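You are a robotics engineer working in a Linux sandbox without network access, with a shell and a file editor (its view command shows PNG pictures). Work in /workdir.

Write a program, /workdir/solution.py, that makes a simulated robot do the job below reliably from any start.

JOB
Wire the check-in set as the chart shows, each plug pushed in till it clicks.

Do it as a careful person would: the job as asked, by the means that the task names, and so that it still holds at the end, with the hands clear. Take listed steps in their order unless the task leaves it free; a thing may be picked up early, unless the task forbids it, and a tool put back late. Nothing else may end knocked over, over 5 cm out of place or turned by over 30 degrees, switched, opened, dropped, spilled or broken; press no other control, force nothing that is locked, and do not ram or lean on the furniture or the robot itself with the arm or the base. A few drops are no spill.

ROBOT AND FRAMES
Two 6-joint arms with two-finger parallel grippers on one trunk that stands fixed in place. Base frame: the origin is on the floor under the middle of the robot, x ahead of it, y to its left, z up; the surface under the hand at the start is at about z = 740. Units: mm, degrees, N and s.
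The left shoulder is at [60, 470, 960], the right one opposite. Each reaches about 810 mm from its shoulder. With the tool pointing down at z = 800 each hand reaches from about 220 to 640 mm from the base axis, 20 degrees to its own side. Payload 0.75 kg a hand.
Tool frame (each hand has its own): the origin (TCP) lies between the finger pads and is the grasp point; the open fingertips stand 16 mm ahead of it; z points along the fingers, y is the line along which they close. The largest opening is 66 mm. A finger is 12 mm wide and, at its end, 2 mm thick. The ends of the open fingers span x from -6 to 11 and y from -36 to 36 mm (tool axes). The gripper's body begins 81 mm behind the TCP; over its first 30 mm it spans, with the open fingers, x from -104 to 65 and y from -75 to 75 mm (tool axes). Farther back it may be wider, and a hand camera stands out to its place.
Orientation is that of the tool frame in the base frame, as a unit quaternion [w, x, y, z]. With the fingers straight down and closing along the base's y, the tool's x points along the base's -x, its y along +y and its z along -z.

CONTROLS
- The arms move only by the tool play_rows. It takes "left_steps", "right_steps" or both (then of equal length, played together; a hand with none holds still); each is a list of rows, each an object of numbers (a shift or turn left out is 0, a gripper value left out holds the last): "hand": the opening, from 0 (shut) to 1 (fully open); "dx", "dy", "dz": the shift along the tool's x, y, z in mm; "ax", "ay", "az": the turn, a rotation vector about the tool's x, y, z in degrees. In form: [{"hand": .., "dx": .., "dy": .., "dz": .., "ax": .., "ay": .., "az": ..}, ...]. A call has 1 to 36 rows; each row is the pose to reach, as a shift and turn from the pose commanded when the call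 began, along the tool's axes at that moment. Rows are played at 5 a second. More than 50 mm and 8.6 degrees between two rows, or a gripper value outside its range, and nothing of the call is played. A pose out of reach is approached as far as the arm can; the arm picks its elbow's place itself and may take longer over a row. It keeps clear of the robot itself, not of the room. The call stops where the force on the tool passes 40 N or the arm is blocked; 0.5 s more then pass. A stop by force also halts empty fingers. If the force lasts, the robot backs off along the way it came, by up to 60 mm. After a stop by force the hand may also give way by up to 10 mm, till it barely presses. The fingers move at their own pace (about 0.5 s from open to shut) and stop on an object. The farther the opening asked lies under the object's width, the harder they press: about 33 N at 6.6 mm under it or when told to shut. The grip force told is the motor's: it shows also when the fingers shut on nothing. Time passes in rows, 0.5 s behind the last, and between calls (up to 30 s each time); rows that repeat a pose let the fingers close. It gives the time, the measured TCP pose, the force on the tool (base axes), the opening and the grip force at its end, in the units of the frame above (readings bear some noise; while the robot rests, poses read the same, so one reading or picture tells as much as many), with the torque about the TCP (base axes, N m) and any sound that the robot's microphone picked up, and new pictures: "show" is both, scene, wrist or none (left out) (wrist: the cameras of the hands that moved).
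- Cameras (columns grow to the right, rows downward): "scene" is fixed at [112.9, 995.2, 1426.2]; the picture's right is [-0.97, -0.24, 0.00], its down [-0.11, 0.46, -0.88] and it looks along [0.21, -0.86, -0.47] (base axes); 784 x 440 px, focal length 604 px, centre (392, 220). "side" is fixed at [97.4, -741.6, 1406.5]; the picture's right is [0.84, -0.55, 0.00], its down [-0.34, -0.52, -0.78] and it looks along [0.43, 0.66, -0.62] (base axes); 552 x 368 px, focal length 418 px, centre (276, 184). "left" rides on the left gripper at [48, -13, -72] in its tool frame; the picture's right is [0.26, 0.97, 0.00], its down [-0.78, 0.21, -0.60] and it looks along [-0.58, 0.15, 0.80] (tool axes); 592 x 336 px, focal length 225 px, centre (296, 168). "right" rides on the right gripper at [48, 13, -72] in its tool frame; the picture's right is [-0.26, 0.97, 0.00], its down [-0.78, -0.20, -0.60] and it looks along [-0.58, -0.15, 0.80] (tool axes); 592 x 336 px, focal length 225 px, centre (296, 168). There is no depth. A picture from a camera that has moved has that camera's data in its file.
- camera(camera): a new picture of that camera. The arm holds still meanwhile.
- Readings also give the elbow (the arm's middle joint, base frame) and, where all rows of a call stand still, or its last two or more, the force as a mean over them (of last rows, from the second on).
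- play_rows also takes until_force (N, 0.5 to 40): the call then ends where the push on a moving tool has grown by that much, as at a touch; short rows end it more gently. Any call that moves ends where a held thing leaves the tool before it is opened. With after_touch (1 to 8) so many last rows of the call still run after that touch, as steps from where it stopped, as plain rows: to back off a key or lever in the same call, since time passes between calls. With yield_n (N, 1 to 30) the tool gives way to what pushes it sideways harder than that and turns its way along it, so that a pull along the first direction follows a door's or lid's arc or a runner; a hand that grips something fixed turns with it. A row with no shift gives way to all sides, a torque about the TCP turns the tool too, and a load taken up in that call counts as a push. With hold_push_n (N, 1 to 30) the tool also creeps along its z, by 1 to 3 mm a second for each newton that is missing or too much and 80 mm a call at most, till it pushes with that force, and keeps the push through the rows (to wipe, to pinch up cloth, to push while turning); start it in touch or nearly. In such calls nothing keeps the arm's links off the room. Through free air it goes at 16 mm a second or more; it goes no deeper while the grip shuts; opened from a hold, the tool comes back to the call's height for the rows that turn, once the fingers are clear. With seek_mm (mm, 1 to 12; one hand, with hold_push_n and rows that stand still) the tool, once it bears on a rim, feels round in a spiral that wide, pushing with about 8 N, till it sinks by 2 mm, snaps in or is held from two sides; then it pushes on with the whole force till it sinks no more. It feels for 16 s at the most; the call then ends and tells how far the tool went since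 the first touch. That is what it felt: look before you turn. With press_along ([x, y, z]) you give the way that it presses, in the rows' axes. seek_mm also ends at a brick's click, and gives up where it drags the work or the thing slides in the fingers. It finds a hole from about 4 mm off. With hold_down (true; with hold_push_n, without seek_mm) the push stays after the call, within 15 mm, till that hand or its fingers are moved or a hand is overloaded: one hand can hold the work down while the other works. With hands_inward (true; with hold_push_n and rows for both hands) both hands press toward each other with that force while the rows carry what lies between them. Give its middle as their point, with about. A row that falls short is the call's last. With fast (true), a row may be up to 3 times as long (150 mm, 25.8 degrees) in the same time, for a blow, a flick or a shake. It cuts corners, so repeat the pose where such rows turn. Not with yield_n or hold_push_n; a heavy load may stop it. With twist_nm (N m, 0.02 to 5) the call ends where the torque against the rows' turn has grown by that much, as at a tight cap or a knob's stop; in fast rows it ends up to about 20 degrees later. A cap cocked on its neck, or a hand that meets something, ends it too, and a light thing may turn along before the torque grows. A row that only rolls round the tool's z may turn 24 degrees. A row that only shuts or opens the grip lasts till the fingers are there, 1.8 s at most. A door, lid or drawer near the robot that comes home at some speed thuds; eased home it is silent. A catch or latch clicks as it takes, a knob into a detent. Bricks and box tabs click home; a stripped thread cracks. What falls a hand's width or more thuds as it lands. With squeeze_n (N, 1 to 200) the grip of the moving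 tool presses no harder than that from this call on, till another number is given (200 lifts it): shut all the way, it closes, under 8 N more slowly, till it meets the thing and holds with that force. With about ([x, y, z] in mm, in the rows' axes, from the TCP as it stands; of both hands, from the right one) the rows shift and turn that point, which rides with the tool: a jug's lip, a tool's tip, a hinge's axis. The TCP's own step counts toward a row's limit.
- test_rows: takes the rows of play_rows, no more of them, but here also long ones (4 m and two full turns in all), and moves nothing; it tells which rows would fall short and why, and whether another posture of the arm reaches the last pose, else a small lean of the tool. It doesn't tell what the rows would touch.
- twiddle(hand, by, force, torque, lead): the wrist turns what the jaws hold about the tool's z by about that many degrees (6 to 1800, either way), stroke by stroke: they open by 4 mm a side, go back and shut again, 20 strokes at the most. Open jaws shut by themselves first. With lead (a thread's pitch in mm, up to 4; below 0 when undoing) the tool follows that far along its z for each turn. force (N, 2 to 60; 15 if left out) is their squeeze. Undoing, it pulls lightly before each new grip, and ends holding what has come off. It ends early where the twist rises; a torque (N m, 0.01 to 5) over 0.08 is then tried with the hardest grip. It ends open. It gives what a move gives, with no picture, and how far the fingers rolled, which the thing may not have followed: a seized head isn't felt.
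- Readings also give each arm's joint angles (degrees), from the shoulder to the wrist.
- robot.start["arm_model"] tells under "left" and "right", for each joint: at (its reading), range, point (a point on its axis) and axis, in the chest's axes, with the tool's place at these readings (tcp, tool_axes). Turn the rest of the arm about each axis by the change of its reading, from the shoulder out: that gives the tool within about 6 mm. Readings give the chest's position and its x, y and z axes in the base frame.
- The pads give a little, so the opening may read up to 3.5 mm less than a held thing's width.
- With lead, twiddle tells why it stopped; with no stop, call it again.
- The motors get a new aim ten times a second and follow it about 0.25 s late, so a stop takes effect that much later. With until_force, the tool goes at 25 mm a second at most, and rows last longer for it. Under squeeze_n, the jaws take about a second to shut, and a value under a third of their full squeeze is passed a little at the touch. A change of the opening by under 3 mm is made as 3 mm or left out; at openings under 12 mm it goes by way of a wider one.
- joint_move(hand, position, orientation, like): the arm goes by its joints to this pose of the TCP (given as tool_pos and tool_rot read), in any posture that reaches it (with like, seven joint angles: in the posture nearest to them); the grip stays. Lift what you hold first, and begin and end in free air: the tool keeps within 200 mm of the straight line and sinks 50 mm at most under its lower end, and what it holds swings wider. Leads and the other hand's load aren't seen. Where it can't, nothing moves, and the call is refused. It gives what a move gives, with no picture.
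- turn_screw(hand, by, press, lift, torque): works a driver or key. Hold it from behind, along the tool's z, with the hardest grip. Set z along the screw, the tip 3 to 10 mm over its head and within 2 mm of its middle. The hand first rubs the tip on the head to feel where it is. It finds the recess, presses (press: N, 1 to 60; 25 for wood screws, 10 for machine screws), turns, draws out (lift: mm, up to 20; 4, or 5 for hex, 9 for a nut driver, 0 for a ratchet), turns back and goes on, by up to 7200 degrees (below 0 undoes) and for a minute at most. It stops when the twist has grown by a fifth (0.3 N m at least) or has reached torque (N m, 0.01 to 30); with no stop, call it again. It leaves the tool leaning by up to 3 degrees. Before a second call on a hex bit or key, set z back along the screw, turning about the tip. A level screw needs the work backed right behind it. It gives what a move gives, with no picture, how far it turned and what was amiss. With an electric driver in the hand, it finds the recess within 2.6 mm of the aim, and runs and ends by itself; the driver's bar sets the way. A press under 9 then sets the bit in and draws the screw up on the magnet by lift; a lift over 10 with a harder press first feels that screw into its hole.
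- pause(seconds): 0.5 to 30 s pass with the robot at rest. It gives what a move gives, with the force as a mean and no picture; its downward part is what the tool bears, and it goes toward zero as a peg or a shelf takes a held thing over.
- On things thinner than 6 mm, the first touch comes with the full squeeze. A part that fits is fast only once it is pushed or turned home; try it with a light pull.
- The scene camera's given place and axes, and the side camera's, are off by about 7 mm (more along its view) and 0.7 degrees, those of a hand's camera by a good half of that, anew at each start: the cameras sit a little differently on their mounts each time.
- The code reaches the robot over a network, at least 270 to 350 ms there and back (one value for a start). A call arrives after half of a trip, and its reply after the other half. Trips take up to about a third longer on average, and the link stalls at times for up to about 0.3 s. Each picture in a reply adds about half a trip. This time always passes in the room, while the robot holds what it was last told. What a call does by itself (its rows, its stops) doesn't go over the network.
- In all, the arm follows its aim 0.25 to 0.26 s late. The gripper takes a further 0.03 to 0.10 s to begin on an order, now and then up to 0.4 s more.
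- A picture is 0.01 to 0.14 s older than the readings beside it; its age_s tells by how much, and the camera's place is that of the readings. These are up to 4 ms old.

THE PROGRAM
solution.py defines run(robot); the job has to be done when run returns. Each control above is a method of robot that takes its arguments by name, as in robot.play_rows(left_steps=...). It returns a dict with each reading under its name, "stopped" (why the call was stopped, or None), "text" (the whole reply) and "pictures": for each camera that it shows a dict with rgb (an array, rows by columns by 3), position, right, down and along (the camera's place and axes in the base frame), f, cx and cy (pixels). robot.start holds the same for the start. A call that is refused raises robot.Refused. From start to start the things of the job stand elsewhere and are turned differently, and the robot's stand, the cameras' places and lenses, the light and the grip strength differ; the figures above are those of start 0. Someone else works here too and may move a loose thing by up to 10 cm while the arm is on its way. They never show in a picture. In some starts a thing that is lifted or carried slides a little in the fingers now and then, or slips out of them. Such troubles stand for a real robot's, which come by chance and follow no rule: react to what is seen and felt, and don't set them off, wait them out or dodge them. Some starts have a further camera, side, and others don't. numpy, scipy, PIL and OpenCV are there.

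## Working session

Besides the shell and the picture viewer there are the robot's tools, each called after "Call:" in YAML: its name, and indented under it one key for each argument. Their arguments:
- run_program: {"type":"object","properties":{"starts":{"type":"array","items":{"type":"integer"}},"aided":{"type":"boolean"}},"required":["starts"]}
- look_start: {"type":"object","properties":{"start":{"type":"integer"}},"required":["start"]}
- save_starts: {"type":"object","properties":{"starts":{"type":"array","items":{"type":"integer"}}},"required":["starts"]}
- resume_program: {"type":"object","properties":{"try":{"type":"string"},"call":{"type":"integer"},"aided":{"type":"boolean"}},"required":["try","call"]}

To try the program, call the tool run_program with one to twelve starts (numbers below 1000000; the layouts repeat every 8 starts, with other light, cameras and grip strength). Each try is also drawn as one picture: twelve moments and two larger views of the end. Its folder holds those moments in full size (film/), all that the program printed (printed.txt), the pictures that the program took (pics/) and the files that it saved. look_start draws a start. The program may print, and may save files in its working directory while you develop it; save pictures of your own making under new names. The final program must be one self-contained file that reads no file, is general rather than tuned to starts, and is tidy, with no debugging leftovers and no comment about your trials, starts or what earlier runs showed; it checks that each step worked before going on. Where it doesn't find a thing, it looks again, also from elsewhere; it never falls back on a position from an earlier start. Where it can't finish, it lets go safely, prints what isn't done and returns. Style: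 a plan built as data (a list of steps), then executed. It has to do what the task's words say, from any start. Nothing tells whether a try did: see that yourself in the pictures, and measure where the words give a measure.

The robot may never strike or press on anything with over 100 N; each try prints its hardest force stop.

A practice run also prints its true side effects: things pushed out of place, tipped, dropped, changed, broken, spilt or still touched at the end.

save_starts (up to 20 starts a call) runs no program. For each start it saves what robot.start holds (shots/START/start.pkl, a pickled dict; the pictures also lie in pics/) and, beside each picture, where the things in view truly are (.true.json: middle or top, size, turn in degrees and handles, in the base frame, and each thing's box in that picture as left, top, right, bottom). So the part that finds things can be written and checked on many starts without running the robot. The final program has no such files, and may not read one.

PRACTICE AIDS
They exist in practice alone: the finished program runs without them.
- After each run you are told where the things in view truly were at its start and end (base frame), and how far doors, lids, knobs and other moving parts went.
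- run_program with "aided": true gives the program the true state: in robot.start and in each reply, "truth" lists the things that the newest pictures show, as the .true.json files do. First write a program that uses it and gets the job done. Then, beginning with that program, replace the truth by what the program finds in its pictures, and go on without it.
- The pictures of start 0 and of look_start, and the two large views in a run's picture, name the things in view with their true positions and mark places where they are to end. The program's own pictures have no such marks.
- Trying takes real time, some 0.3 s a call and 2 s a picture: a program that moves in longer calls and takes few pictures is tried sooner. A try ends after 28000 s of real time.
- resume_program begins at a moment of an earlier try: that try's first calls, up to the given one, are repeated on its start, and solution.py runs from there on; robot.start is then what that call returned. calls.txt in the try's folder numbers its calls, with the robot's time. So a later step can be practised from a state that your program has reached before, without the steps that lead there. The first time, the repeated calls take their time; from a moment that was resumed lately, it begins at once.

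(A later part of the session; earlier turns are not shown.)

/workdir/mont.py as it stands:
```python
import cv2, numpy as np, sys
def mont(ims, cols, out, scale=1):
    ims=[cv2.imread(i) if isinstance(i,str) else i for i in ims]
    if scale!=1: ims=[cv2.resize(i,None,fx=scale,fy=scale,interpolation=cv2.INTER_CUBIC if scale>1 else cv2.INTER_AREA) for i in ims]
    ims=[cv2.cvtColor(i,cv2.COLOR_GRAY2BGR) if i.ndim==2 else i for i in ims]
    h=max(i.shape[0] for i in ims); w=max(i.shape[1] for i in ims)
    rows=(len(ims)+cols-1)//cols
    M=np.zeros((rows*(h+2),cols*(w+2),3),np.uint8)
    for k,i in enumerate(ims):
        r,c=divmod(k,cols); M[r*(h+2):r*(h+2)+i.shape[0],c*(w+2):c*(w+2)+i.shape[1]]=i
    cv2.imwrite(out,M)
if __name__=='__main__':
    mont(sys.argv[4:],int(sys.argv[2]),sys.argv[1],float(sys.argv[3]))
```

```bash
cd /workdir && cat src/g_plan.py x_dev.py x_e1.py
```

```text
# ---------------------------------------------------------------------------
# The job
# ---------------------------------------------------------------------------

def best_order(plugs, partner):
    """The order of sockets in which the plugs still to be taken lie least under the leads already moved.

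    plugs gives the pose of the plug meant for each socket; partner gives the socket at a lead's other end.
    """
    def end(socket, done):
        if socket in done:
            return plugged(socket)
        pull = plugged(partner(socket))[:3, 3] - plugs[socket][:3, 3]
        drag = max(0, 1 - LEAD_SPAN / np.linalg.norm(pull)) if partner(socket) in done else 0
        return pose(drag * pull) @ plugs[socket]

    @functools.cache
    def cable(socket, both):
        return cable_path(plugged(socket), end(partner(socket), {socket, partner(socket)} if both else {socket}))

    def cost(socket, done):
        place = end(socket, done)
        total = distance(place, plugs[socket]) / 80
        for other in done:
            gaps = np.linalg.norm(cable(other, partner(other) in done)[:36] - place[:2, 3], axis=1)
            total += max(0, 1 - gaps.min() / 45) + 6 * max(0, 1 - gaps[2] / 55)
        return total

    @functools.cache
    def finish(done):
        ways = [(cost(socket, done) + finish(done | {socket})[0], [socket, *finish(done | {socket})[1]])
                for socket in plugs if socket not in done]
        return min(ways, default=(0, []))

    log('order', *finish(frozenset()))  # DEV
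    return finish(frozenset())[1]


class Job:
    """Carries out a plan: a list of steps, each a method with its arguments. A step may give further steps."""

    TILTS = (18, 22, 27, 32, 37)

    def __init__(self, robot):
        self.robot = robot
        self.bench = Bench()
        self.hands = [Hand(robot, side, self.bench) for side in ("left", "right")]
        self.wanted = {}  # socket: colour

    def use(self, hand):
        for other in self.hands:
            if other is not hand:
                other.park()
        return hand

    # Finding plugs

    def look_at(self, point, height=150, yaw=0):
        options = [(*hand.viewpoint(point, height, yaw), hand) for hand in self.hands]
        cost, T, hand = min(options, key=lambda option: option[0] + distance(option[1], option[2].tool) / 1000)
        return self.bench.note(self.use(hand).look_from(T)) if cost < np.inf else []

    def loose(self, colour):
        return [plug for plug in self.bench.loose if plug.colour == colour]

    def partner(self, socket):
        return next(other for other, colour in self.wanted.items() if colour == self.wanted[socket] and other != socket)

    def side_of(self, socket):
        """1 if a socket is the left one of its lead's two, else -1."""
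        return np.sign(socket_pose(socket)[1, 3] - socket_pose(self.partner(socket))[1, 3])

    def plug_for(self, socket):
        """Of a lead's loose plugs, the one that gets to a socket without crossing the other."""
        return max(self.loose(self.wanted[socket]), default=None,
                   key=lambda plug: self.side_of(socket) * apply(plug.pose, [-40, 0, 0])[1])

    def find_plug(self, socket):
        """The loose plug that is meant for a socket, as just seen from above."""
        colour = self.wanted[socket]
        count = 1 if self.partner(socket) in self.bench.seated else 2
        places = list(block([-70, -190], range(-420, 421, 120), [LYING]))
        for _ in range(len(places)):
            plug = self.plug_for(socket)
            if len(self.loose(colour)) == count or plug and len(places) < 12:
                for aside in (0, 45, -45):
                    seen = self.look_at(plug.pose[:3, 3] + [0, aside, 0], 110)
                    if self.plug_for(socket) in seen:
                        return self.plug_for(socket)
                    if self.plug_for(socket) is not plug:
                        break
                else:
                    self.bench.loose.remove(plug)
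            else:
                cable = np.r_[TOP[self.bench.cables[colour]], [socket_pose(socket)[:3, 3]]]
                places.sort(key=lambda place: np.exp(-np.linalg.norm(cable - place, axis=1) / 80).sum())
                self.look_at(places.pop(), 190)
        raise Trouble(f"no loose {colour} plug is in sight")

    # Choosing hand, grip and resting place

    @staticmethod
    def pick_cost(hand, place, tilt):
        return max(hand.strain(raised(hand_pose(place, tilt), height)) for height in (2, 70))

    @staticmethod
    def insert_cost(hand, socket, tilt):
        return max(hand.strain(hand_pose(plugged(socket, depth), tilt)) for depth in (-26, SEAT_DEPTH)) + abs(tilt - 24) / 50

    def direct_grips(self, socket):
        grips = [(self.insert_cost(hand, socket, tilt), hand, tilt) for hand in self.hands for tilt in self.TILTS]
        return [grip for grip in grips if grip[0] < np.inf]

    def best_grip(self, place, grips):
        return min(((cost + self.pick_cost(hand, place, tilt), hand, tilt) for cost, hand, tilt in grips),
                   key=lambda grip: grip[0], default=(np.inf, None, None))

    def resting_place(self, hand, tilt, socket, plug):
        """A free place where this hand can lay a plug, best one from which it can go straight into its socket."""
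        colour, partner = self.wanted[socket], self.partner(socket)
        ends = [plugged(partner)] if partner in self.bench.seated else [
            other.pose for other in self.loose(colour) if other is not plug]
        taken = np.any([cable for name, cable in self.bench.cables.items() if name != colour], axis=0)
        for other in self.bench.loose:
            taken |= (np.linalg.norm(TOP - other.pose[:3, 3], axis=2) < 30) & (other is not plug)
        room = 2 * cv2.distanceTransform((~taken).astype(np.uint8), cv2.DIST_L2, 5)
        side, options = self.side_of(socket), []
        for point in block(range(-190, -50, 15), range(-400, 401, 20), [LYING]):
            for yaw in side * np.array([-10, 10, 30, 50]):
                place = pose(point, yaw)
                along = apply(place, block([-20, 0, 20], [0], [0]))
                cost = max(0, 1 - sample(room, (along - TOP[0, 0])[:, 1::-1] / 2).min() / 28) ** 2 * 3
                cost += (distance(place, plug.pose) + distance(place, plugged(socket, -80))) / 600
                for end in ends:
                    apart = side * (point[1] - end[1, 3])
                    cost += abs(side * yaw - min(apart / 4, 50)) / 50 + max(0, 70 - apart) / 20
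                    cost += max(0, distance(place, end) - LEAD_SPAN) / 10
                options.append((cost, place))
        grips, best = self.direct_grips(socket), (np.inf, None)
        for cost, place in sorted(options, key=lambda option: option[0]):
            if cost > best[0] - min((grip[0] for grip in grips), default=0):
                break
            cost += self.pick_cost(hand, place, tilt)
            if cost < best[0]:
                cost += np.mean([min(self.best_grip(sprung, grips)[0], 6) for sprung in (
                    place, place @ pose([-15, 0, 0], 25 * side))])
                best = min(best, (cost, place), key=lambda option: option[0])
        if best[1] is None:
            raise Trouble("there is no place to lay the plug")
        log(' rest', best[0], best[1][:3, 3], angles(best[1])[0])  # DEV
        return best[1]

    def move_plug(self, socket):
        """Put a plug into its socket, or else lay it where that can be done."""
        plug = self.find_plug(socket)
        cost, hand, tilt = self.best_grip(level(plug.pose), self.direct_grips(socket))
        log(socket, plug, 'direct', cost, hand and hand.arm.side, tilt)  # DEV
        if cost < np.inf:
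            self.use(hand).pick(plug, tilt, plugged(socket)[:3, 3])
            hand.insert(socket)
            return
        cost, hand, tilt = self.best_grip(level(plug.pose), [
            (abs(tilt - 25) / 50, hand, tilt) for hand in self.hands for tilt in range(-25, 36, 10)])
        if cost == np.inf:
            raise Trouble("the plug lies out of reach")
        place = self.resting_place(hand, tilt, socket, plug)
        self.use(hand).pick(plug, tilt, place[:3, 3])
        hand.put_down(place)

    def free_hands(self):
        """Lay down what a hand still holds, and lift both hands off the table."""
        for hand in self.hands:
            with contextlib.suppress(Trouble):
                if hand.held and hand.arm.opening > 2 and hand.tool[2, 3] > LYING + 20:
                    back = pose([min(0, -60 - hand.tool[0, 3]), 0, 0]) @ hand.tool
                    hand.slide(back, 8)
                    hand.slide(raised(back, LYING + 4 - apply(back, PAD)[2]), 8, touching=True)
            with contextlib.suppress(Trouble):
                if hand.held or hand.tool[2, 3] < 20:
                    hand.let_go()

    # Steps

    def go_home(self, hand):
        hand.arm.follow(swing(hand.arm.q, hand.arm.home))

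    def read_the_chart(self):
        for (x, y, z, tilt), hand in itertools.product(
                ((-140, 0, 145, 20), (-170, 20, 170, 20), (-170, -20, 170, 25), (-200, 0, 190, 25)), self.hands[::-1]):
            T = pose([x, y, z], -10 * hand.arm.sign, 180 - tilt)
            rows = hand.strain(T) < 1 and read_chart(self.use(hand).look_from(T))
            if rows:
                log(rows)  # DEV
                self.wanted = {socket: colour for device, colour, port in rows for socket in (device, port)}
                return
        raise Trouble("the chart can't be read")

    def survey(self):
        for y in range(-350, 351, 140):
            self.look_at([-110, y, LYING], 200)
        log(*self.bench.loose)  # DEV

    def plan_connections(self):
        plugs = {socket: self.plug_for(socket) or self.find_plug(socket) for socket in self.wanted}
        return [(self.connect, socket)
                for socket in best_order({socket: plug.pose for socket, plug in plugs.items()}, self.partner)]

    def connect(self, socket):
        for _ in range(7):
            try:
                self.move_plug(socket)
            except (Trouble, self.robot.Refused) as trouble:
                log('TROUBLE', trouble)  # DEV
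                self.free_hands()
            if socket in self.bench.seated:
                return

    def run(self):
        left, right = self.hands
        plan = [(self.go_home, right), (self.go_home, left),
                (left.measure_mount,), (left.find_set,), (self.go_home, left),
                (right.measure_mount,), (right.find_set,),
                (self.read_the_chart,), (self.survey,), (self.plan_connections,), (left.park,), (right.park,)]
        while plan:
            step, *arguments = plan.pop(0)
            plan[:0] = step(*arguments) or []
        print('missing', [s for s in self.wanted if s not in self.bench.seated])


def run(robot):
    Job(robot).run()


import pickle, time, traceback
np.set_printoptions(suppress=True,linewidth=200,precision=1)
class Rec:
    def __init__(s,r): s.r=r; s.start=r.start; s.Refused=r.Refused; s.log=[('start',{},r.start)]; s.lines=[]
    def __getattr__(s,n):
        def f(**k):
            o=getattr(s.r,n)(**k); s.log.append((n,k,o))
            if o.get('heard') not in (None,'snap'): log('HEARD',o['heard'])
            return o
        return f
def mark(**k): REC.log[-1][1].update(pickle.loads(pickle.dumps({a:[(p.colour,p.pose,getattr(p,'score',0)) for p in b] if a=='plugs' else b for a,b in k.items()})))
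def log(*a):
    f=lambda x: '%.2f'%x if isinstance(x,(float,np.floating)) else '%s%s%s'%(x.colour,x.pose[:3,3],angles(x.pose).round().astype(int)) if isinstance(x,Plug) else str(x)
    l='%d %s'%(len(REC.log)-1,' '.join(map(f,a))); REC.lines.append(l)
    if a and isinstance(a[0],str) and a[0] in ('TROUBLE','STOP','HEARD','NOTE') and sum(1 for x in REC.lines if x.split()[1:2] in (['TROUBLE'],['STOP'],['HEARD']))<7: print(l[:110])
_run=run
def run(robot):
    global REC
    REC=Rec(robot); t=time.process_time()
    try: _run(REC)
    except Exception: print(traceback.format_exc()[-700:]); REC.lines.append(traceback.format_exc())
    finally:
        for n,k,o in REC.log:
            for p in o.get('pictures',{}).values(): p['rgb']=cv2.imencode('.png',np.asarray(p['rgb']))[1]
        pickle.dump(REC.log,open('log.pkl','wb')); open('log.txt','w').write('\n'.join(REC.lines)+'\ncpu %.0f\n'%(time.process_time()-t))

def insert(self,socket):
    arm=self.arm; h=arm.side; X=self.calibration.set_pose[:3,0]; R=self.calibration.set_pose[:3,:3]
    self.travel(self.aim(socket, -26, (0, self.CARRY_HEIGHT - 6)))
    def rep(tag):
        d=(arm.command-arm.q-arm.SAG*arm.chain.leverage(arm.q))/DEG
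        log(tag,self.tip_in(socket),'F',np.array(arm.reply[h+'_wrist_force'])@R,'T',np.array(arm.reply[h+'_ft_torque'])@R*10,'d',d,'ang',angles(self.tool@self.held.pose),arm.reply.get('heard'))
    for k in range(3):
        for depth, step in ((-22, 8), (-11, 3)):
            self.slide(self.aim(socket, depth), step, show="wrist"); self.view(); self.check_grip(1)
        self.slide(self.aim(socket, -4), 2); rep('lined')
        self.slide(self.aim(socket, 6), 1.5,touching=True); rep('in')
        if self.tip_in(socket)[0]>2.5: break
    log('q',arm.q/DEG)
    for F in (6,10,14,18,22,26,30,34):
        arm.heading[:]=0
        q=arm.q
        arm.play([q+arm.lag(q)+arm.spring(F*X)]*6,show='wrist'); rep('push %d'%F)
        pic=self.picture(); free=~pic.cover(self.mount,fingers(arm.opening)+[apply(self.held.pose,p) for p in PLUG],3)
        ex=self.mount@inv(self.tool); T,u,tiles=align(pic,free,self.bench.fronts,ex,spread(3,2),(8,3,2))
        try: self.check_grip(1)
        except Trouble: pass
        P=inv(socket_pose(socket))@inv(T)@self.mount@self.held.pose
        log('   seen',tiles,apply(P,TIP),angles(P))
        if arm.reply['stopped']: break
    arm.play([arm.q+arm.lag(arm.q)]*3); rep('rest')
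    self.bench.seated[socket] = self.held.colour
    self.let_go()
Hand.insert=insert
Job.plan_connections=lambda self:[(self.connect,s) for s in ('B','FIBRE MODEM','DOOR LOCK HUB')]
```

```bash
cd /workdir && cat src/d_plug.py
```

```text
# ---------------------------------------------------------------------------
# Plugs. A plug's frame lies in the middle of its body, x toward its nose, z toward its contacts.
# ---------------------------------------------------------------------------

def rounded_block(half_sizes, radius):
    corner = block([0, 1], [0, 1], [0, 1])[1:]
    corner = np.array(half_sizes) - radius + radius * corner / np.linalg.norm(corner, axis=1)[:, None]
    return np.concatenate([corner * signs for signs in block([-1, 1], [-1, 1], [-1, 1])])


def ring(x, radius):
    return np.array([[x, radius * np.cos(a), radius * np.sin(a)] for a in np.arange(0, 360, 22.5) * DEG])


BODY = rounded_block([13.8, 7.5, 7.0], 2.0)
BOOT = np.r_[ring(-13.8, 4.8), ring(-23.5, 3.0)]
NOSE = block([13.8, 25.0], [-5.8, 5.8], [-4.0, 4.0])
PLUG = [BODY, BOOT, NOSE]
TIP = np.array([25.0, 0, 0])
SEAT_DEPTH = 11.0  # how far the tip is in when the plug has clicked
LEAD_LENGTH = 390
LEAD_SPAN = 305  # the farthest that a lead's plugs lie apart without pulling at each other
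LYING = TABLE + 7
ALOFT = LYING + 8  # a plug above this rests on something other than the table
TOP = lattice(np.arange(-330, 100, 2), np.arange(-560, 561, 2), LYING)  # where a plug may lie

# Name: its chroma, and a mix of red, green and blue in which it stands out.
COLOURS = {
    "blue": ((-0.58, 0.8), (-0.8, -0.1, 1.0)),
    "red": ((1.25, -0.05), (1.0, -0.7, -0.4)),
    "green": ((-0.85, -0.5), (-0.7, 1.0, -0.3)),
    "yellow": ((0.12, -0.95), (0.45, 0.4, -1.0)),
}


@dataclass(eq=False)
class Plug:
    colour: str
    pose: np.ndarray
    doubt: np.ndarray = None  # the covariance of its place


def plugged(socket, depth=SEAT_DEPTH):
    """The pose of a plug whose tip is that deep in a socket."""
    return socket_pose(socket) @ pose([depth, 0, 0] - TIP)


def chroma(rgb):
    logs = np.log(rgb + 10)
    return logs[..., ::2] - logs[..., 1:2]


def colour_masks(view):
    """For each colour, the pixels that have it; the table's own tint is the reference."""
    tints = chroma(cv2.GaussianBlur(view.picture.rgb, (0, 0), 0.8))
    table = lattice(np.arange(-260, -20, 8), np.arange(-480, 480, 8), TABLE)
    seen = view.at(view.free, table) > 0.99
    if seen.sum() > 30:
        tints = tints - np.median(view.at(tints, table)[seen], axis=0)
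    strength = np.linalg.norm(tints, axis=2)
    masks = {}
    for colour, (tint, _) in COLOURS.items():
        full = np.linalg.norm(tint)
        along = tints @ np.float32(tint / full)
        masks[colour] = (along > 0.45 * full) & (along > 0.85 * strength) & view.free
    return masks


def fit_plug(picture, free, colour, prior, covariance, reaches):
    """Refine a plug's pose in the camera's frame by its outline.

    Gives the pose, its covariance and the share of the outline in view that was found.
    """
    image = np.maximum(picture.rgb @ np.float32(COLOURS[colour][1]), 0)
    T, uncertainty, share = prior, covariance, 0.0
    for reach in reaches:
        points, pixels, normals, _ = picture.outline(T, [BODY, BOOT], 1.5)
        shown = (sample(free, pixels) > 0.99) & (points[:, 0] > BOOT[:, 0].min() + 0.1)
        if shown.sum() < 12:
            return prior, covariance, 0.0
        offset, slope = find_edges(image, pixels, normals, reach)
        good = shown & (slope > 4)
        T, uncertainty, errors = fit_pose(picture, T, points[good], (pixels + offset[:, None] * normals)[good],
                                          normals[good, None] * 2.5 / reach, prior, covariance)
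        share = np.sum(errors < 1.3) / shown.sum()
    return T, uncertainty, share


def likeness(view, mask, place, shifts):
    """How much a colour mask looks like a plug at a place, for each of some shifts in the plug's frame.

    The mask is 1 where the colour is, -1 where it is not and 0 where the view is blocked.
    """
    picture, T = view.picture, view.T @ place
    scale = picture.f / max(T[2, 3], 40)
    points, pixels, normals, _ = picture.outline(T, [BODY, BOOT], 2 * scale)
    rim = points[:, 0] > BOOT[:, 0].min() + 0.1
    if rim.sum() < 22:
        return np.zeros(len(shifts))
    moves = (picture.project(apply(T, shifts)) - picture.project(T[:3, 3]))[:, None]
    inner, outer = (sample(mask, (pixels + k * normals)[rim] + moves) for k in (-2 * scale, 1.5 + 1.5 * scale))
    tail, core, nose = (sample(mask, picture.project(apply(T, part)) + moves) for part in (
        block([-26, -23, -20], [0], [0]), block([-9, -3, 3, 9], [-4, 0, 4], [0]), block([22, 24], [-2, 0, 2], [2])))
    edge = (np.maximum(inner, 0) * np.maximum(-outer, 0)).mean(axis=1) / (0.25 + 0.75 * abs(inner * outer).mean(axis=1))
    return edge * (core >= 0).mean(axis=1) + 0.075 * (tail.mean(axis=1) - nose.mean(axis=1) - 2)


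def signed_mask(view, masks, colour):
    """1 where a colour is, -1 where it is not, and 0 where the hand or another lead blocks the view."""
    free = view.free & ~widen(np.any([mask for name, mask in masks.items() if name != colour], axis=0), 1)
    return np.float32(free * np.where(masks[colour], 1, -1))


def plug_near(view, mask, colour, spot):
    """How clearly a plug shows near a spot, from 0 to 2, and its pose."""
    shifts = block(np.arange(-12, 13, 2), np.arange(-4, 5, 2), [0])
    scores = np.array([likeness(view, mask, pose(spot, yaw), shifts) for yaw in range(0, 360, 12)])
    turn, shift = np.unravel_index(scores.argmax(), scores.shape)
    if scores.max() < 0.35:
        return 0, None
    guess = view.T @ pose(spot, 12 * turn) @ pose(shifts[shift])
    doubt = spread([4, 4, 2], [4, 3, 10]) if spot[2] < ALOFT else spread(5, [4, 8, 10])
    T, _, share = fit_plug(view.picture, mask != 0, colour, guess, doubt, (6, 4, 2, 2) if guess[2, 3] < 190 else (3, 2))
    place = inv(view.T) @ T
    score = likeness(view, mask, place, np.zeros((1, 3)))[0]
    return (score + share) * (score > 0.45 and share > 0.6), place


def find_plugs(view, masks, colour, hints):
    """The loose plugs of one colour, on the table or caught above it, the clearest first; hints are likely places."""
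    mask, eye = signed_mask(view, masks, colour), inv(view.T)[:3, 3]

    def on_ray(point, z):
        return eye + (point - eye) * (z - eye[2]) / (point[2] - eye[2])

    width = 2 * cv2.distanceTransform((view.at(mask, TOP) > 0).astype(np.uint8), cv2.DIST_L2, 5)
    width = cv2.blur(width, (3, 3))
    spots = []
    while width.max() > 4 and len(spots) < 10:
        spots.append((TOP[np.unravel_index(width.argmax(), width.shape)], (0, 12, 24, 36) if width.max() > 7 else (0,)))
        width[np.linalg.norm(TOP - spots[-1][0], axis=2) < 15] = 0
    spots += [(hint, (0,)) for hint in hints if all(np.linalg.norm(hint - spot) > 5 for spot, _ in spots)]
    found = []
    for spot, heights in spots:
        for height in heights:
            score, place = plug_near(view, mask, colour, on_ray(spot, spot[2] + height))
            if score > (1.4 if height else 0):
                found.append((score - 0.2 * (place[2, 3] > ALOFT), place))
            if score > 1.7:
                break
    plugs = []
    for _, place in sorted(found, key=lambda item: -item[0]):
        if all(np.linalg.norm(on_ray(place[:3, 3], plug.pose[2, 3]) - plug.pose[:3, 3]) > 14 for plug in plugs):
            plugs.append(Plug(colour, place))
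            plugs[-1].score = _  # DEV
    return plugs


def settle_range(plug, view, earlier):
    """A picture tells a plug's bearing well and its range poorly: take that from the table or an earlier sight."""
    place = plug.pose[:3, 3]
    ray = place - inv(view.T)[:3, 3]
    height, mm = (LYING, 1.5) if place[2] < ALOFT else (place[2], 8)
    expected, doubt = np.r_[place[:2], height], np.diag([50, 50, mm]) ** 2
    for old in earlier:
        if old.doubt is not None and np.linalg.norm(np.cross(old.pose[:3, 3] - place, ray)) < 4 * np.linalg.norm(ray):
            expected, doubt = old.pose[:3, 3], old.doubt + 0.5 * np.eye(3)
    gain = doubt @ np.linalg.inv(doubt + 0.04 ** 2 * np.outer(ray, ray) + 0.005 ** 2 * (ray @ ray) * np.eye(3))
    plug.pose[:3, 3], plug.doubt = expected + gain @ (place - expected), doubt - gain @ doubt


def cable_path(one, other):
    """Points of the curve that a lead takes between two plug poses, seen from above."""
    t = np.linspace(0, 1, 60)[:, None]
    for reach in range(20, 400, 10):
        a, b, c, d = (apply(end, [-back, 0, 0])[:2] for end, back in ((one, 0), (one, reach), (other, reach), (other, 0)))
        path = (1 - t) ** 3 * a + 3 * t * (1 - t) ** 2 * b + 3 * t ** 2 * (1 - t) * c + t ** 3 * d
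        if np.linalg.norm(np.diff(path, axis=0), axis=1).sum() > LEAD_LENGTH:
            break
    return path


# ---------------------------------------------------------------------------
# Reading the chart
# ---------------------------------------------------------------------------

def assign(scores, choices):
    """One choice for each row of scores, none twice, and how far that leads the next best way."""
    ranked = sorted(((scores[range(len(order)), order].sum(), order)
                     for order in itertools.permutations(range(len(choices)))), reverse=True)
    return [choices[i] for i in ranked[0][1]], ranked[0][0] - ranked[1][0]


def read_chart(view):
    """The chart's rows as (device, colour, port), or None if it can't be read with certainty."""
    picture, form = view.picture, draw_chart()
    planes = [view.T @ pose([x, 0, 0]) @ CHART for x in range(-40, 41, 20)]
    _, T = search(picture, view.free, form, planes, 12, (150, 30))
    T, _, tiles = align(picture, view.free, form, T, spread(15, 4), (8, 3, 2))
    if tiles < 20:
        return None
    layers, to_space = form.shrink(4)
    rows, columns = np.indices(layers.shape[:2])
    face, sheet = np.dstack([columns, rows, np.ones_like(rows)]) @ to_space[:3].T, View(picture, view.free, T)
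    shown, rgb = sheet.at(view.free, face) > 0.99, sheet.at(picture.rgb, face)
    real = detail(rgb.mean(axis=2), shown, 0.5, 6)

    def field(u, v, half_width, half_height):
        (column, row), = np.round(form.pixels(u, v) / form.scale).astype(int)
        return np.s_[row - half_height:row + half_height, column - half_width:column + half_width]

    def match(model, u, v, half_width, half_height):
        return cv2.matchTemplate(real[field(u, v, half_width + 3, half_height + 3)],
                                 model[field(u, v, half_width, half_height)], cv2.TM_CCOEFF_NORMED).max()

    if min(shown[field(u, v, half, 12)].mean() for v in CHART_ROWS for u, half in ((-126, 50), (164.5, 16))) < 0.85:
        return None
    devices = [name for name in SOCKETS if name in BOXES]
    ports = [name for name in SOCKETS if name not in BOXES]
    models = [detail(draw_chart([name] * 4, [port] * 4).shrink(4)[0][..., 0], np.ones(shown.shape), 1.5, 6)
              for name, port in zip(devices, ports)]
    tints = (chroma(rgb) - np.median(chroma(rgb[shown]), axis=0)) * shown[..., None]
    bars = np.array([tints[field(35, v, 80, 2)].mean(axis=(0, 1)) for v in CHART_ROWS])
    columns, leads = zip(
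        assign(np.array([[match(model, -126, v, 61, 8) for model in models] for v in CHART_ROWS]), devices),
        assign(bars @ np.array([tint for tint, _ in COLOURS.values()]).T, list(COLOURS)),
        assign(np.array([[match(model, 164.5, v, 19, 19) for model in models] for v in CHART_ROWS]), ports))
    log('chart', tiles, np.array(leads))  # DEV
    return list(zip(*columns)) if min(leads) > 0.12 else None
```

```bash
cd /workdir && cat src/b_set.py | head -120; cat src/c_fing.py; cat ed.py lg.sh see.py see2.py t13.py ins.py; ls runs | tail -30
```

```text
# ---------------------------------------------------------------------------
# What the set and the chart look like
#
# Set frame: the origin lies amid the router's ports, x runs into the boxes,
# y to the left and z up. A drawing's (u, v) is (-y, z) in the plane x = 0.
# ---------------------------------------------------------------------------

# Bold capitals as advance and pen strokes (x, y, x, y, ...), in hundredths of the type size.
FONT = {
    "A": (72, [11, 4, 34, 64, 38, 64, 61, 4], [20, 23, 52, 23]),
    "B": (72, [13, 5, 13, 63, 45, 63, 56, 57, 56, 45, 44, 35, 14, 35], [44, 35, 59, 28, 60, 14, 48, 6, 13, 5]),
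    "C": (72, [61, 51, 53, 62, 38, 65, 21, 60, 11, 44, 11, 25, 21, 9, 38, 4, 53, 8, 62, 19]),
    "D": (72, [13, 5, 13, 63, 38, 63, 54, 56, 61, 42, 61, 27, 54, 13, 38, 6, 13, 5]),
    "E": (67, [56, 63, 13, 63, 13, 5, 58, 5], [14, 35, 53, 35]),
    "F": (61, [53, 63, 13, 63, 13, 4], [14, 31, 51, 31]),
    "G": (78, [62, 52, 54, 62, 39, 65, 21, 60, 11, 44, 11, 25, 21, 9, 39, 4, 54, 7, 65, 14, 65, 30, 46, 30]),
    "H": (72, [14, 4, 14, 65], [58, 4, 58, 65], [14, 35, 58, 35]),
    "I": (28, [14, 4, 14, 65]),
    "K": (72, [14, 4, 14, 65], [57, 65, 16, 27], [31, 38, 60, 4]),
    "L": (61, [13, 65, 13, 5, 53, 5]),
    "M": (83, [13, 4, 13, 64, 19, 64, 42, 5, 64, 64, 70, 64, 70, 4]),
    "N": (72, [13, 4, 13, 64, 17, 64, 55, 5, 59, 5, 59, 65]),
    "O": (78, [39, 65, 21, 60, 11, 44, 11, 25, 21, 9, 39, 4, 57, 9, 67, 25, 67, 44, 57, 60, 39, 65]),
    "R": (72, [13, 4, 13, 63, 47, 63, 59, 55, 59, 41, 46, 32, 14, 32], [42, 31, 60, 4]),
    "S": (67, [54, 54, 47, 63, 33, 65, 19, 62, 12, 51, 19, 40, 47, 31, 56, 20, 49, 8, 33, 4, 18, 7, 10, 16]),
    "T": (61, [6, 63, 55, 63], [31, 63, 31, 4]),
    "U": (72, [13, 65, 13, 22, 20, 9, 36, 4, 52, 9, 59, 22, 59, 65]),
    "W": (94, [8, 65, 24, 5, 28, 5, 47, 64, 66, 5, 70, 5, 86, 65]),
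    " ": (28,),
}

# Name: middle (u), half width, top (v), shade of the case and of its print, size and baseline of the name.
BOXES = {
    "FIBRE MODEM": (-290.0, 45, 54, 0.80, 0.10, 11.33, 39.2),
    "DOOR LOCK HUB": (-174.5, 41, 73, 0.35, 0.75, 8.68, 59.8),
    "GUEST ROUTER": (0.0, 99, 44, 0.08, 0.75, 13.55, 28.15),
    "NOISE METER": (174.5, 41, 64, 0.80, 0.10, 10.74, 48.9),
    "CARD WRITER": (289.0, 44, 49, 0.22, 0.75, 11.27, 33.9),
}
# Name: its box, middle (u), and the label above it with size and baseline.
SOCKETS = {
    "FIBRE MODEM": ("FIBRE MODEM", -290.0, "OUT", 13.0, 13.9),
    "DOOR LOCK HUB": ("DOOR LOCK HUB", -174.5, "NET", 13.6, 13.85),
    "A": ("GUEST ROUTER", -66.0, "A", 20.3, 11.4),
    "B": ("GUEST ROUTER", -22.0, "B", 20.2, 11.4),
    "C": ("GUEST ROUTER", 22.0, "C", 19.5, 11.5),
    "D": ("GUEST ROUTER", 66.0, "D", 20.2, 11.4),
    "NOISE METER": ("NOISE METER", 174.5, "NET", 13.6, 13.85),
    "CARD WRITER": ("CARD WRITER", 289.0, "NET", 13.6, 13.85),
}
TABLE = -41.5  # height of the table top in the set frame
CASES = [block([0, 88], [-u - half, -u + half], [-29, top]) for u, half, top, *_ in BOXES.values()]
BOARD = block([-4, 95], [-372, 372], [TABLE, -29])
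CHART = pose([247.5, 0, 152.6], pitch=30)  # about where the chart leans behind the boxes
CHART_ROWS = (41.6, -8.9, -59.4, -109.9)


def socket_pose(name):
    return pose([0, -SOCKETS[name][1], 0])


class Drawing:
    """A flat thing drawn in shades of grey, with a mask of where its look is known."""

    def __init__(self, half_width, bottom, top, scale):
        self.scale, self.left, self.top = scale, -half_width, top
        self.shade = np.zeros((round((top - bottom) * scale), round(2 * half_width * scale)), np.uint8)
        self.known = np.zeros_like(self.shade)
        self.shrunk = {}

    def pixels(self, u, v):
        return np.column_stack([(np.ravel(u) - self.left), (self.top - np.ravel(v))]) * self.scale - 0.5

    def patch(self, u, v, half_width, half_height, shade, layer=None):
        (left, top), (right, bottom) = np.round(
            self.pixels([u - half_width, u + half_width], [v + half_height, v - half_height]) + 0.5).astype(int)
        (self.shade if layer is None else layer)[top:bottom, left:right] = 255 * shade

    def write(self, text, u, baseline, size, shade):
        pen = -sum(FONT[letter][0] for letter in text) / 2
        for letter in text:
            advance, *strokes = FONT[letter]
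            for stroke in map(np.array, strokes):
                line = self.pixels(u + (stroke[::2] + pen) * size / 100, baseline + stroke[1::2] * size / 100)
                cv2.polylines(self.shade, [np.round(line * 16).astype(np.int32)], False, 255 * shade,
                              max(1, round(size * self.scale / 8)), cv2.LINE_AA, 4)
            pen += advance

    def shrink(self, factor):
        """Shade and mask at a coarser scale, and the matrix from their pixels to points in the drawing's frame."""
        if factor not in self.shrunk:
            layers = cv2.resize(np.dstack([self.shade, self.known]), None, fx=1 / factor, fy=1 / factor,
                                interpolation=cv2.INTER_AREA).astype(np.float32) / 255
            mm = factor / self.scale
            to_space = np.array([[0, 0, 0], [-mm, 0, -self.left - mm / 2], [0, -mm, self.top - mm / 2], [0, 0, 1]])
            self.shrunk[factor] = layers, to_space
        return self.shrunk[factor]

    def render(self, picture, T):
        """Shade and mask as a camera would see them, T being the drawing's pose in its frame."""
        mm_per_pixel = np.hypot(*inv(T)[[0, 2], 3]) / picture.f
        layers, to_space = self.shrink(int(np.clip(round(0.6 * mm_per_pixel * self.scale), 2, 10)))
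        lens = np.array([[2 * picture.f, 0, 2 * picture.centre[0] + 0.5],
                         [0, 2 * picture.f, 2 * picture.centre[1] + 0.5], [0, 0, 1]])
        height, width = picture.shape
        seen = cv2.warpPerspective(layers, lens @ T[:3] @ to_space, (2 * width, 2 * height))
        seen = cv2.resize(seen, (width, height), interpolation=cv2.INTER_AREA)
        facing = picture.rays(np.dstack(np.meshgrid(range(width), range(height)))) @ T[:3, 0]
        return seen[..., 0], (seen[..., 1] > 0.99) & (facing > 0.2)


def draw_fronts():
    fronts = Drawing(370, -42, 78, scale=10)
    fronts.patch(0, 18, 370, 60, 0.5)
    for name, (u, half, top, case, ink, size, baseline) in BOXES.items():
        fronts.patch(u, (top - 28) / 2, half, (top + 28) / 2, case)
        fronts.patch(u, (top - 28) / 2, half - 2.5, (top + 28) / 2 - 3, 1, fronts.known)
        fronts.write(name, u, baseline, size, ink)
    for box, u, label, size, baseline in SOCKETS.values():
        fronts.write(label, u, baseline, size, BOXES[box][4])
# ---------------------------------------------------------------------------
# The fingers in the hand's own camera
# ---------------------------------------------------------------------------

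FULL_OPENING = 66.0
PAD = np.array([3.0, 0, 10.0])  # where a plug's middle is held, in the tool frame
FINGER_TIP = np.r_[block([-0.6, 9.0], [0, 1.83], [15.6]),
                   [[-21.7, 5.7, -42], [-21.7, 8.7, -42], [20.6, 6.3, -42], [20.6, 27.1, -42]]]
FINGER_KNUCKLE = np.array([[17.95 + 10.2 * np.cos(a), y, z + 10.2 * np.sin(a)]
                           for a in np.linspace(-100, 100, 11) * DEG for y, z in ((7.0, -51.2), (26.1, -49.9))])
FINGER_ROOT = np.r_[block([-21.7, 18], [6.3, 24], [-42]), block([-25, 18], [8.5, 24], [-70])]


def fingers(opening, parts=(FINGER_TIP, FINGER_KNUCKLE, FINGER_ROOT)):
    """Both fingers as convex solids in the tool frame."""
    return [(part + [0, opening / 2, 0]) * [1, sign, 1] for part in parts for sign in (1, -1)]


def fit_fingers(shots, stated):
    """The tool's pose in its camera's frame, from the dark fingers' outline in (picture, opening) pairs.

    Also gives the share of the fingertips' outline that was found where it should be.
    """
    def contrast(T):
        total = 0.0
        for (picture, _), (points, _, normals, part) in zip(shots, outlines):
            pixels = picture.project(apply(T, points[part < 2]))
            inner, outer = (sample(picture.grey, pixels + k * normals[part < 2]) for k in (-4, 4))
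            total += np.clip(outer - inner, 0, 60).sum()
        return total

    outlines = [picture.outline(stated, fingers(opening), 8) for picture, opening in shots]
    offsets = block(np.arange(-8, 9, 2), np.arange(-10, 11, 2), np.arange(-12, 13, 3))
    T = max((pose(offset) @ stated for offset in offsets), key=contrast)
    for reach in (16, 10, 6, 3, 3):
        found, expected = [], 0
        for picture, opening in shots:
            points, pixels, normals, part = picture.outline(T, fingers(opening), 4)
            offset, slope = find_edges(-picture.grey, pixels, normals, reach)
            good = (slope > 8) & (part < 4)
            found.append([a[good] for a in (points, pixels + offset[:, None] * normals, normals, part)])
            expected += (part < 2).sum()
        points, pixels, normals, part = (np.concatenate(parts) for parts in zip(*found))
        T, _, errors = fit_pose(shots[0][0], T, points, pixels, normals[:, None] * 4 / reach, stated, spread(5, 0.25))
    return T, np.sum((errors < 1.5) & (part < 2)) / expected


def edit(f,*pairs):
    f='/workdir/src/'+f; s=open(f).read()
    for p in pairs:
        if len(p)==2:
            assert s.count(p[0])==1,(s.count(p[0]),p[0]); s=s.replace(*p)
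        else:
            assert s.count(p[0])==1,(s.count(p[0]),p[0]); i=s.index(p[0]); j=s.index(p[1],i+1) if p[1] else len(s); s=s[:i]+p[2]+s[j:]
    open(f,'w').write(s)
# usage: lg.sh run from to [pattern to drop]
awk -v a=${2:-0} -v b=${3:-9999} '$1>=a && $1<=b || $1!~/^[0-9]/' /workdir/runs/$1/log.txt | grep -v "${4:- held\| sight\| land\| room\| way 0.00}" | sed 's/(the readings.*)//; s/the force on the tool passed its limit//; s/  */ /g; s/np.float64//g' | cut -c1-170
from dev import *
L=LOG(sys.argv[1]); ims=[]; mode=sys.argv[2]
x0,y0,w,hh,z,cols={'z':(236,70,120,130,2.5,4),'m':(196,10,200,180,1.5,4),'f':(0,0,592,336,1,2)}[mode]
for i in map(int,sys.argv[3:]):
    while not L[i][2].get('pictures'): i-=1
    n,k,o=L[i]; h=list(o['pictures'])[0]; pic=Picture(o['pictures'][h]); M=[k['mount'] for n,k,o in L if k.get('h')==h][0]
    c=pic.rgb[y0:y0+hh,x0:x0+w,::-1]; c=255*(c/max(c.max(),100))**.75
    im=cv2.resize(c.astype(np.uint8),None,fx=z,fy=z,interpolation=cv2.INTER_CUBIC)
    def dot(uv,c):
        for u in uv: cv2.circle(im,tuple(np.round((u-[x0,y0]+.5)*z-.5).astype(int)),int(z>2),c,-1)
    if k.get('held') is not None: dot(pic.outline(M@k['held'],PLUG,4)[1],(255,255,0))
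    for c,P,s in k.get('plugs',[]): dot(pic.outline(M@inv(k['tool'])@P,PLUG,3)[1],(255,0,255))
    if 'tool' in k:
        for s in SOCKETS: dot(pic.project(apply(M@inv(k['tool'])@socket_pose(s),block([0],[-6.5,6.5],[-4.7,4.7]))),(0,255,0))
    cv2.putText(im,str(i),(5,20),0,.6,(255,0,255)); ims.append(im)
mont(ims,min(cols,len(ims)),'v/a.png')
from dev import *
ims=[]
for a in sys.argv[1:]:
    if '_' in a: L=LOG(a); continue
    i=int(a)
    while not L[i][2].get('pictures'): i-=1
    n,k,o=L[i]; h=list(o['pictures'])[0]; pic=Picture(o['pictures'][h]); M=[k['mount'] for n,k,o in L if k.get('h')==h][0]
    x0,y0,w,hh,z=146,0,300,230,1
    c=pic.rgb[y0:y0+hh,x0:x0+w,::-1]; c=255*(c/max(c.max(),100))**.75
    im=np.ascontiguousarray(c.astype(np.uint8))
    def dot(uv,c):
        for u in uv: cv2.circle(im,tuple(np.round((u-[x0,y0]+.5)*z-.5).astype(int)),0,c,-1)
    if k.get('held') is not None: dot(pic.outline(M@k['held'],PLUG,3)[1],(255,255,0))
    for c,P,s in k.get('plugs',[]): dot(pic.outline(M@inv(k['tool'])@P,PLUG,3)[1],(255,0,255))
    cv2.putText(im,str(i),(5,20),0,.6,(255,0,255)); ims.append(im)
mont(ims,min(4,len(ims)),'v/a.png')
from dev import *
def views(L):
    for i,(n,k,o) in enumerate(L):
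        if 'plugs' not in k: continue
        pic=Picture(o['pictures'][k['h']]); free=~pic.cover(k['mount'],fingers(o[k['h']+'_opening']),3)
        yield i,k,View(pic,free,k['mount']@inv(k['tool']))
if __name__=='__main__':
  for r in sys.argv[2:]:
    L=LOG(r); b=Bench(); t=time.time(); n=0; out=[]
    for i,k,v in views(L):
        b.seated=k['seated'] if sys.argv[1]=='m' else {}; b.loose=[Plug(c,P) for c,P,s in k['plugs']]; n+=1
        for p in b.note(v):
            if not any(c==p.colour and distance(P,p.pose)<5 for c,P,s in k['plugs']):
                near=min(SOCKETS,key=lambda s:distance(plugged(s),p.pose)); d=p.pose[:3,3]-plugged(near)[:3,3]
                out.append('%d %s%s %.1f'%(i,p.colour[0],('S%s'%d.round().astype(int) if np.linalg.norm(d)<20 else p.pose[:3,3].round().astype(int)),p.score))
    print(r,n,'%.2fs'%((time.time()-t)/n),'; '.join(out))
import sys,glob,re
for r in sorted(glob.glob('runs/'+sys.argv[1])):
    print('==',r); out=''
    for l in open(r+'/log.txt'):
        w=re.sub(r'[\[\],]',' ',l).split()
        if 'direct' in w:
            if '|' in out: print(out)
            out='%s %s %s%s'%(w[0],w[1][:4],w[-2][0],w[-1]); n=0; first=True
        elif w[1:2]==['lined']: n+=1; last=w[3:5]; first=True
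        elif w[1:2]==['push']:
            if first: out+=' |%d(%s,%s)>(%s,%s)'%(n,*last,*w[4:6]); n=0; first=False
            out+=' %s'%w[3]+('*' if 'snap' in w else '')
        elif w[1:2]==['STOP']: out+=' S'
    print(out)
002_start1
003_start1
003_start9
004_start1
004_start3
004_start8
005_start1
006_start1
007_start9
008_start3
009_start1
010_start1
010_start2
011_start1
012_start0
012_start2
012_start3
012_start4
012_start5
012_start6
012_start7
013_start2
013_start7
```

View /workdir/start0/pics/000_side.png

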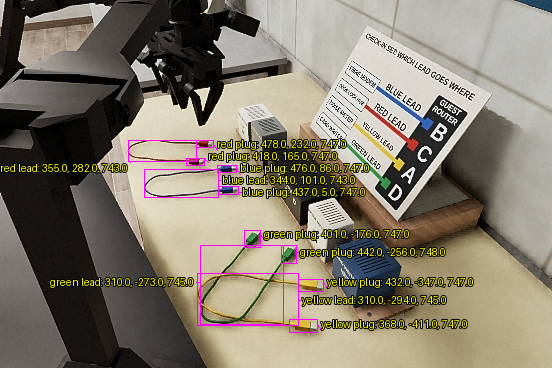

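```bash
cd /workdir && sh lg.sh 012_start4 0 9999 ' held\| sight\| land\| room\| way\|lined\|push' | head -70; echo; sh lg.sh 012_start7 0 9999 ' held\| sight\| land\| room\| way\|lined\|push' | head -60; cat dev.py; ls runs/012_start4
```

```text
6 mount [ 44. -9.1 -68.9] 0.99
8 set 0.56 57
13 mount [ 47.1 11.5 -69.4] 1.00
15 set 0.48 63
17 chart 152 [0.7 1. 0.4]
17 [('FIBRE MODEM', 'blue', 'B'), ('DOOR LOCK HUB', 'red', 'C'), ('NOISE METER', 'yellow', 'A'), ('CARD WRITER', 'green', 'D')]
25 blue[-137.8 -13.5 -34.5][-36 4 -2] blue[-58. 109. -34.5][-10 2 12] red[-170.5 290. -35. ][33 -1 -4] red[-150.7 280.4 -34.7][ 55 1 -12] green[-80.9 73.7 -34.7][6 4 8] g
25 order 0.94 ['B', 'D', 'DOOR LOCK HUB', 'FIBRE MODEM', 'A', 'NOISE METER', 'CARD WRITER', 'C']
26 B blue[-137.7 -13.8 -34.7][-34 0 1] direct 0.04 left 22
31 TROUBLE the plug is not where it was
34 B blue[-152.2 -29.8 -33.8][-40 1 8] direct 0.04 left 22
78 D green[-80. 74.1 -35.3][11 2 -2] direct inf right 37
78 rest 2.02 [-175. 60. -34.5] 30.00
89 D green[-174.8 60.7 -34.6][31 1 -4] direct 1.31 right 37
107 DOOR LOCK HUB red[-187.1 249.2 -34.6][64 -1 -1] direct 0.04 left 22
126 FIBRE MODEM blue[-32.1 106.5 -34.7][14 1 -2] direct 0.17 left 18
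144 A yellow[-153.1 -162. -34.9][ 2 0 -1] direct inf left 18
144 rest 0.86 [-160. 20. -34.5] 50.00
156 A yellow[-156.3 17.9 -34.6][41 0 0] direct 0.04 left 22
161 TROUBLE the plug is not where it was
164 A yellow[-144.4 16. -34.8][38 0 -1] direct 0.04 left 22
186 NOISE METER yellow[-145.1 -235.4 -34.6][-74 0 2] direct 0.04 right 22
203 CARD WRITER green[-44.5 -47.4 -33.8][-6 1 2] direct inf right 18
203 rest 1.32 [-145. -140. -34.5] -50.00
209 TROUBLE the fingers don't hold the plug alone
213 CARD WRITER green[-25. -32.3 -34.6][ 0 0 -1] direct inf right 18
213 TROUBLE the plug lies out of reach
214 CARD WRITER green[-24.7 -32.3 -34.7][ 0 0 -1] direct inf right 18
214 TROUBLE the plug lies out of reach
215 CARD WRITER green[-24.8 -32.3 -34.9][0 0 0] direct inf right 18
215 TROUBLE the plug lies out of reach
216 CARD WRITER green[-24.8 -32.3 -35.2][ 0 0 -1] direct inf right 18
216 TROUBLE the plug lies out of reach
217 CARD WRITER green[-24.7 -32.3 -35.4][ 0 0 -2] direct inf right 18
217 TROUBLE the plug lies out of reach
218 CARD WRITER green[-24.5 -32.4 -35.5][ 0 0 -2] direct inf right 18
218 TROUBLE the plug lies out of reach
219 C red[-128.3 248.9 -34.7][104 0 -3] direct 0.30 left 27
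226 TROUBLE the fingers don't hold the plug alone
230 C red[-80.4 246.7 -34.7][79 -1 -1] direct 0.09 left 27
241 TROUBLE the fingers don't hold the plug alone
245 C red[-63.1 240.1 -34.7][70 0 -2] direct inf left 18
245 TROUBLE the plug lies out of reach
246 C red[-63.1 240.1 -34.8][70 -1 -2] direct inf left 18
246 TROUBLE the plug lies out of reach
247 C red[-63. 240.1 -35. ][70 0 -2] direct inf left 18
247 TROUBLE the plug lies out of reach
248 C red[-62.9 240.1 -35.1][70 -1 -2] direct inf left 18
248 TROUBLE the plug lies out of reach
249 C red[-62.8 240.2 -35.2][70 -1 -2] direct inf left 18
249 TROUBLE the plug lies out of reach
cpu 51

6 mount [ 51.1 -12.3 -60.4] 0.92
8 set 0.45 74
13 mount [ 52.2 12.6 -70.9] 0.92
15 set 0.31 6
16 set 0.38 89
23 chart 141 [0.8 0.9 0.4]
23 [('FIBRE MODEM', 'blue', 'B'), ('DOOR LOCK HUB', 'red', 'C'), ('NOISE METER', 'yellow', 'A'), ('CARD WRITER', 'green', 'D')]
31 blue[-126.1 81.1 -34.8][-34 5 -5] blue[-181.4 2.5 -34.6][-30 1 -4] red[-104.9 181.2 -35. ][-17 2 -3] red[-79.5 267.8 -34.6][-17 0 -1] green[-60.3 -2.5 -34.4][-18 4 -3]
31 order 0.85 ['NOISE METER', 'A', 'CARD WRITER', 'D', 'B', 'C', 'DOOR LOCK HUB', 'FIBRE MODEM']
33 NOISE METER yellow[-110.2 -290.7 -34.6][ 1 0 -2] direct 0.48 right 32
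56 A yellow[ -65.4 -198. -34.6][-54 1 3] direct inf left 27
56 rest 2.27 [-190. 60. -34.5] 10.00
72 A yellow[-186.3 69.5 -34.5][46 -1 2] direct 0.23 left 32
98 A yellow[-54.8 64.2 -33.9][ 4 -3 -2] direct 0.26 left 37
111 STOP None [ 2.5 3.7 -10.8 1.4 3.1 1.3]
127 A yellow[-59.6 67.3 -34. ][ 8 -4 -4] direct 0.26 left 37
139 STOP None [ 2.6 3.4 -10.5 1.3 3.1 1.7]
140 STOP stopped in row 2 (left hand): at 40 N ; the commanded pose is now the measured one [-0.1 -1.8 0.7 0.1 -1.2 -0.2]
160 STOP stopped in row 6 (left hand): at 40 N ; the commanded pose is now the measured one [ 2.7 -1. -1.5 1.6 -2.1 0.1]
184 STOP stopped in row 6 (left hand): at 40 N ; the commanded pose is now the measured one [ 2.5 -0.9 -1.5 2. -2.3 0.2]
199 STOP stopped in row 6 (left hand): at 40 N ; the commanded pose is now the measured one [ 2.6 -0.7 -1.8 1.9 -2.5 0.1]
201 TROUBLE the plug won't go into the socket
208 A yellow[-57.1 64.7 -34. ][ 4 -3 -6] direct 0.26 left 37
225 A yellow[-59. 65.3 -34. ][ 5 -4 -6] direct 0.26 left 37
242 A yellow[-60.1 69. -33.8][ 7 -3 -7] direct 0.26 left 37
263 STOP None [ 1.1 2.8 -8.6 0.7 3. 0.7]
264 STOP stopped in row 2 (left hand): at 40 N ; the commanded pose is now the measured one [-0. -1.7 -0.2 0.2 -0.5 0.1]
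278 STOP stopped in row 6 (left hand): at 40 N ; the commanded pose is now the measured one [ 2.5 -0.6 -2. 2.3 -2.4 -0.3]
294 STOP stopped in row 5 (left hand): at 40 N ; the commanded pose is now the measured one [ 4. -0.9 -2. 3.2 -2.9 -0.3]
324 STOP stopped in row 6 (left hand): at 40 N ; the commanded pose is now the measured one [ 2.5 -0.9 -1.3 2.1 -2.5 -0.2]
341 TROUBLE the plug won't go into the socket
347 CARD WRITER green[-70.9 -42.2 -35.5][-4 1 0] direct 0.25 right 18
368 D green[-58. -2.4 -35.4][ 7 2 -4] direct 0.04 right 22
390 B blue[-141.8 -96.8 -34.7][-39 3 14] direct 0.09 right 27
443 STOP stopped in row 4 (right hand): at 40 N ; the commanded pose is now the measured one [-6.2 -1.2 -1.9 -3.5 -2. -0.4]
458 STOP stopped in row 3 (right hand): at 40 N ; the commanded pose is now the measured one [-7.7 -3. -0.6 -4.8 -2.2 -0.1]
474 TROUBLE the plug won't go into the socket
480 B blue[-51.5 22.5 -34.8][12 1 0] direct 0.08 right 27
502 C red[-104.2 181.5 -36.1][-14 1 9] direct inf right 18
502 rest 1.29 [-130. 20. -34.5] -10.00
514 C red[-128.1 19.3 -34.7][-26 1 5] direct 0.04 right 22
522 TROUBLE the fingers don't hold the plug alone
528 C red[-139.6 -9.9 -34.9][-47 1 4] direct 0.04 right 22
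559 DOOR LOCK HUB red[-79.6 262.4 -34.3][51 1 -2] direct 0.04 left 22
571 STOP stopped in row 4 (left hand): at 40 N ; the commanded pose is now the measured one [ 2.9 -0.8 -2.5 1.7 -2.3 0. ]
594 STOP stopped in row 4 (left hand): at 40 N ; the commanded pose is now the measured one [ 4.1 -1.1 -3. 1.9 -2.2 0.5]
596 STOP stopped in row 4 (left hand): at 40 N ; the commanded pose is now the measured one [-1.8 -5.8 6.8 -0.9 -1.2 -1.6]
597 STOP stopped in row 8 (left hand): at 40 N ; the commanded pose is now the measured one [-1.4 -3.9 2.8 -0.2 0.9 -1.7]
609 FIBRE MODEM blue[-73. 122.8 -34.9][20 2 1] direct 0.05 left 22
632 STOP stopped in row 5 (left hand): at 40 N ; the commanded pose is now the measured one [ 3.3 -1.3 -2.9 2.2 -4.7 -0.5]
656 STOP stopped in row 2 (left hand): at 40 N ; the commanded pose is now the measured one [ 3.2 -1.4 -3.4 1.7 -3.3 -0.2]
658 STOP stopped in row 5 (left hand): at 40 N ; the commanded pose is now the measured one [-1.3 -4.8 5.5 -1. -1.2 -1.1]
cpu 114
import glob,pickle,sys,time
for _f in sorted(glob.glob('/workdir/src/*.py')): exec(compile(open(_f).read(),_f,'exec'))
from mont import mont
from plot import plot
np.set_printoptions(suppress=True,linewidth=200,precision=2)
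def LOG(r): return pickle.load(open(f'/workdir/runs/{r}/log.pkl','rb'))
def commands(L):
    cmd={}; out=[]
    for n,k,o in L:
        if n=='joint_move':
            T=pose(k['position']); T[:3,:3]=Rotation.from_quat(np.roll(k['orientation'],-1)).as_matrix(); cmd[k['hand']]=T
        for h in ('left','right'):
            if n=='play_rows' and h+'_steps' in k:
                r=k[h+'_steps'][-1]; cmd[h]=cmd[h]@from_twist(np.array([r.get(x,0) for x in ("dx", "dy", "dz", "ax", "ay", "az")])*np.repeat([1,DEG],3))
        out.append(dict(cmd))
    return out
log=print
mark=lambda **k:None
def LOG(r):
    L=pickle.load(open(glob.glob(f'/workdir/runs/{r}/log.pkl')[0],'rb'))
    for n,k,o in L:
        for p in o.get('pictures',{}).values():
            if p['rgb'].ndim<3: p['rgb']=cv2.imdecode(p['rgb'],1)
    return L
calls.txt
film
film.png
light.pkl
log.pkl
log.txt
pics
printed.txt
solution.py
```

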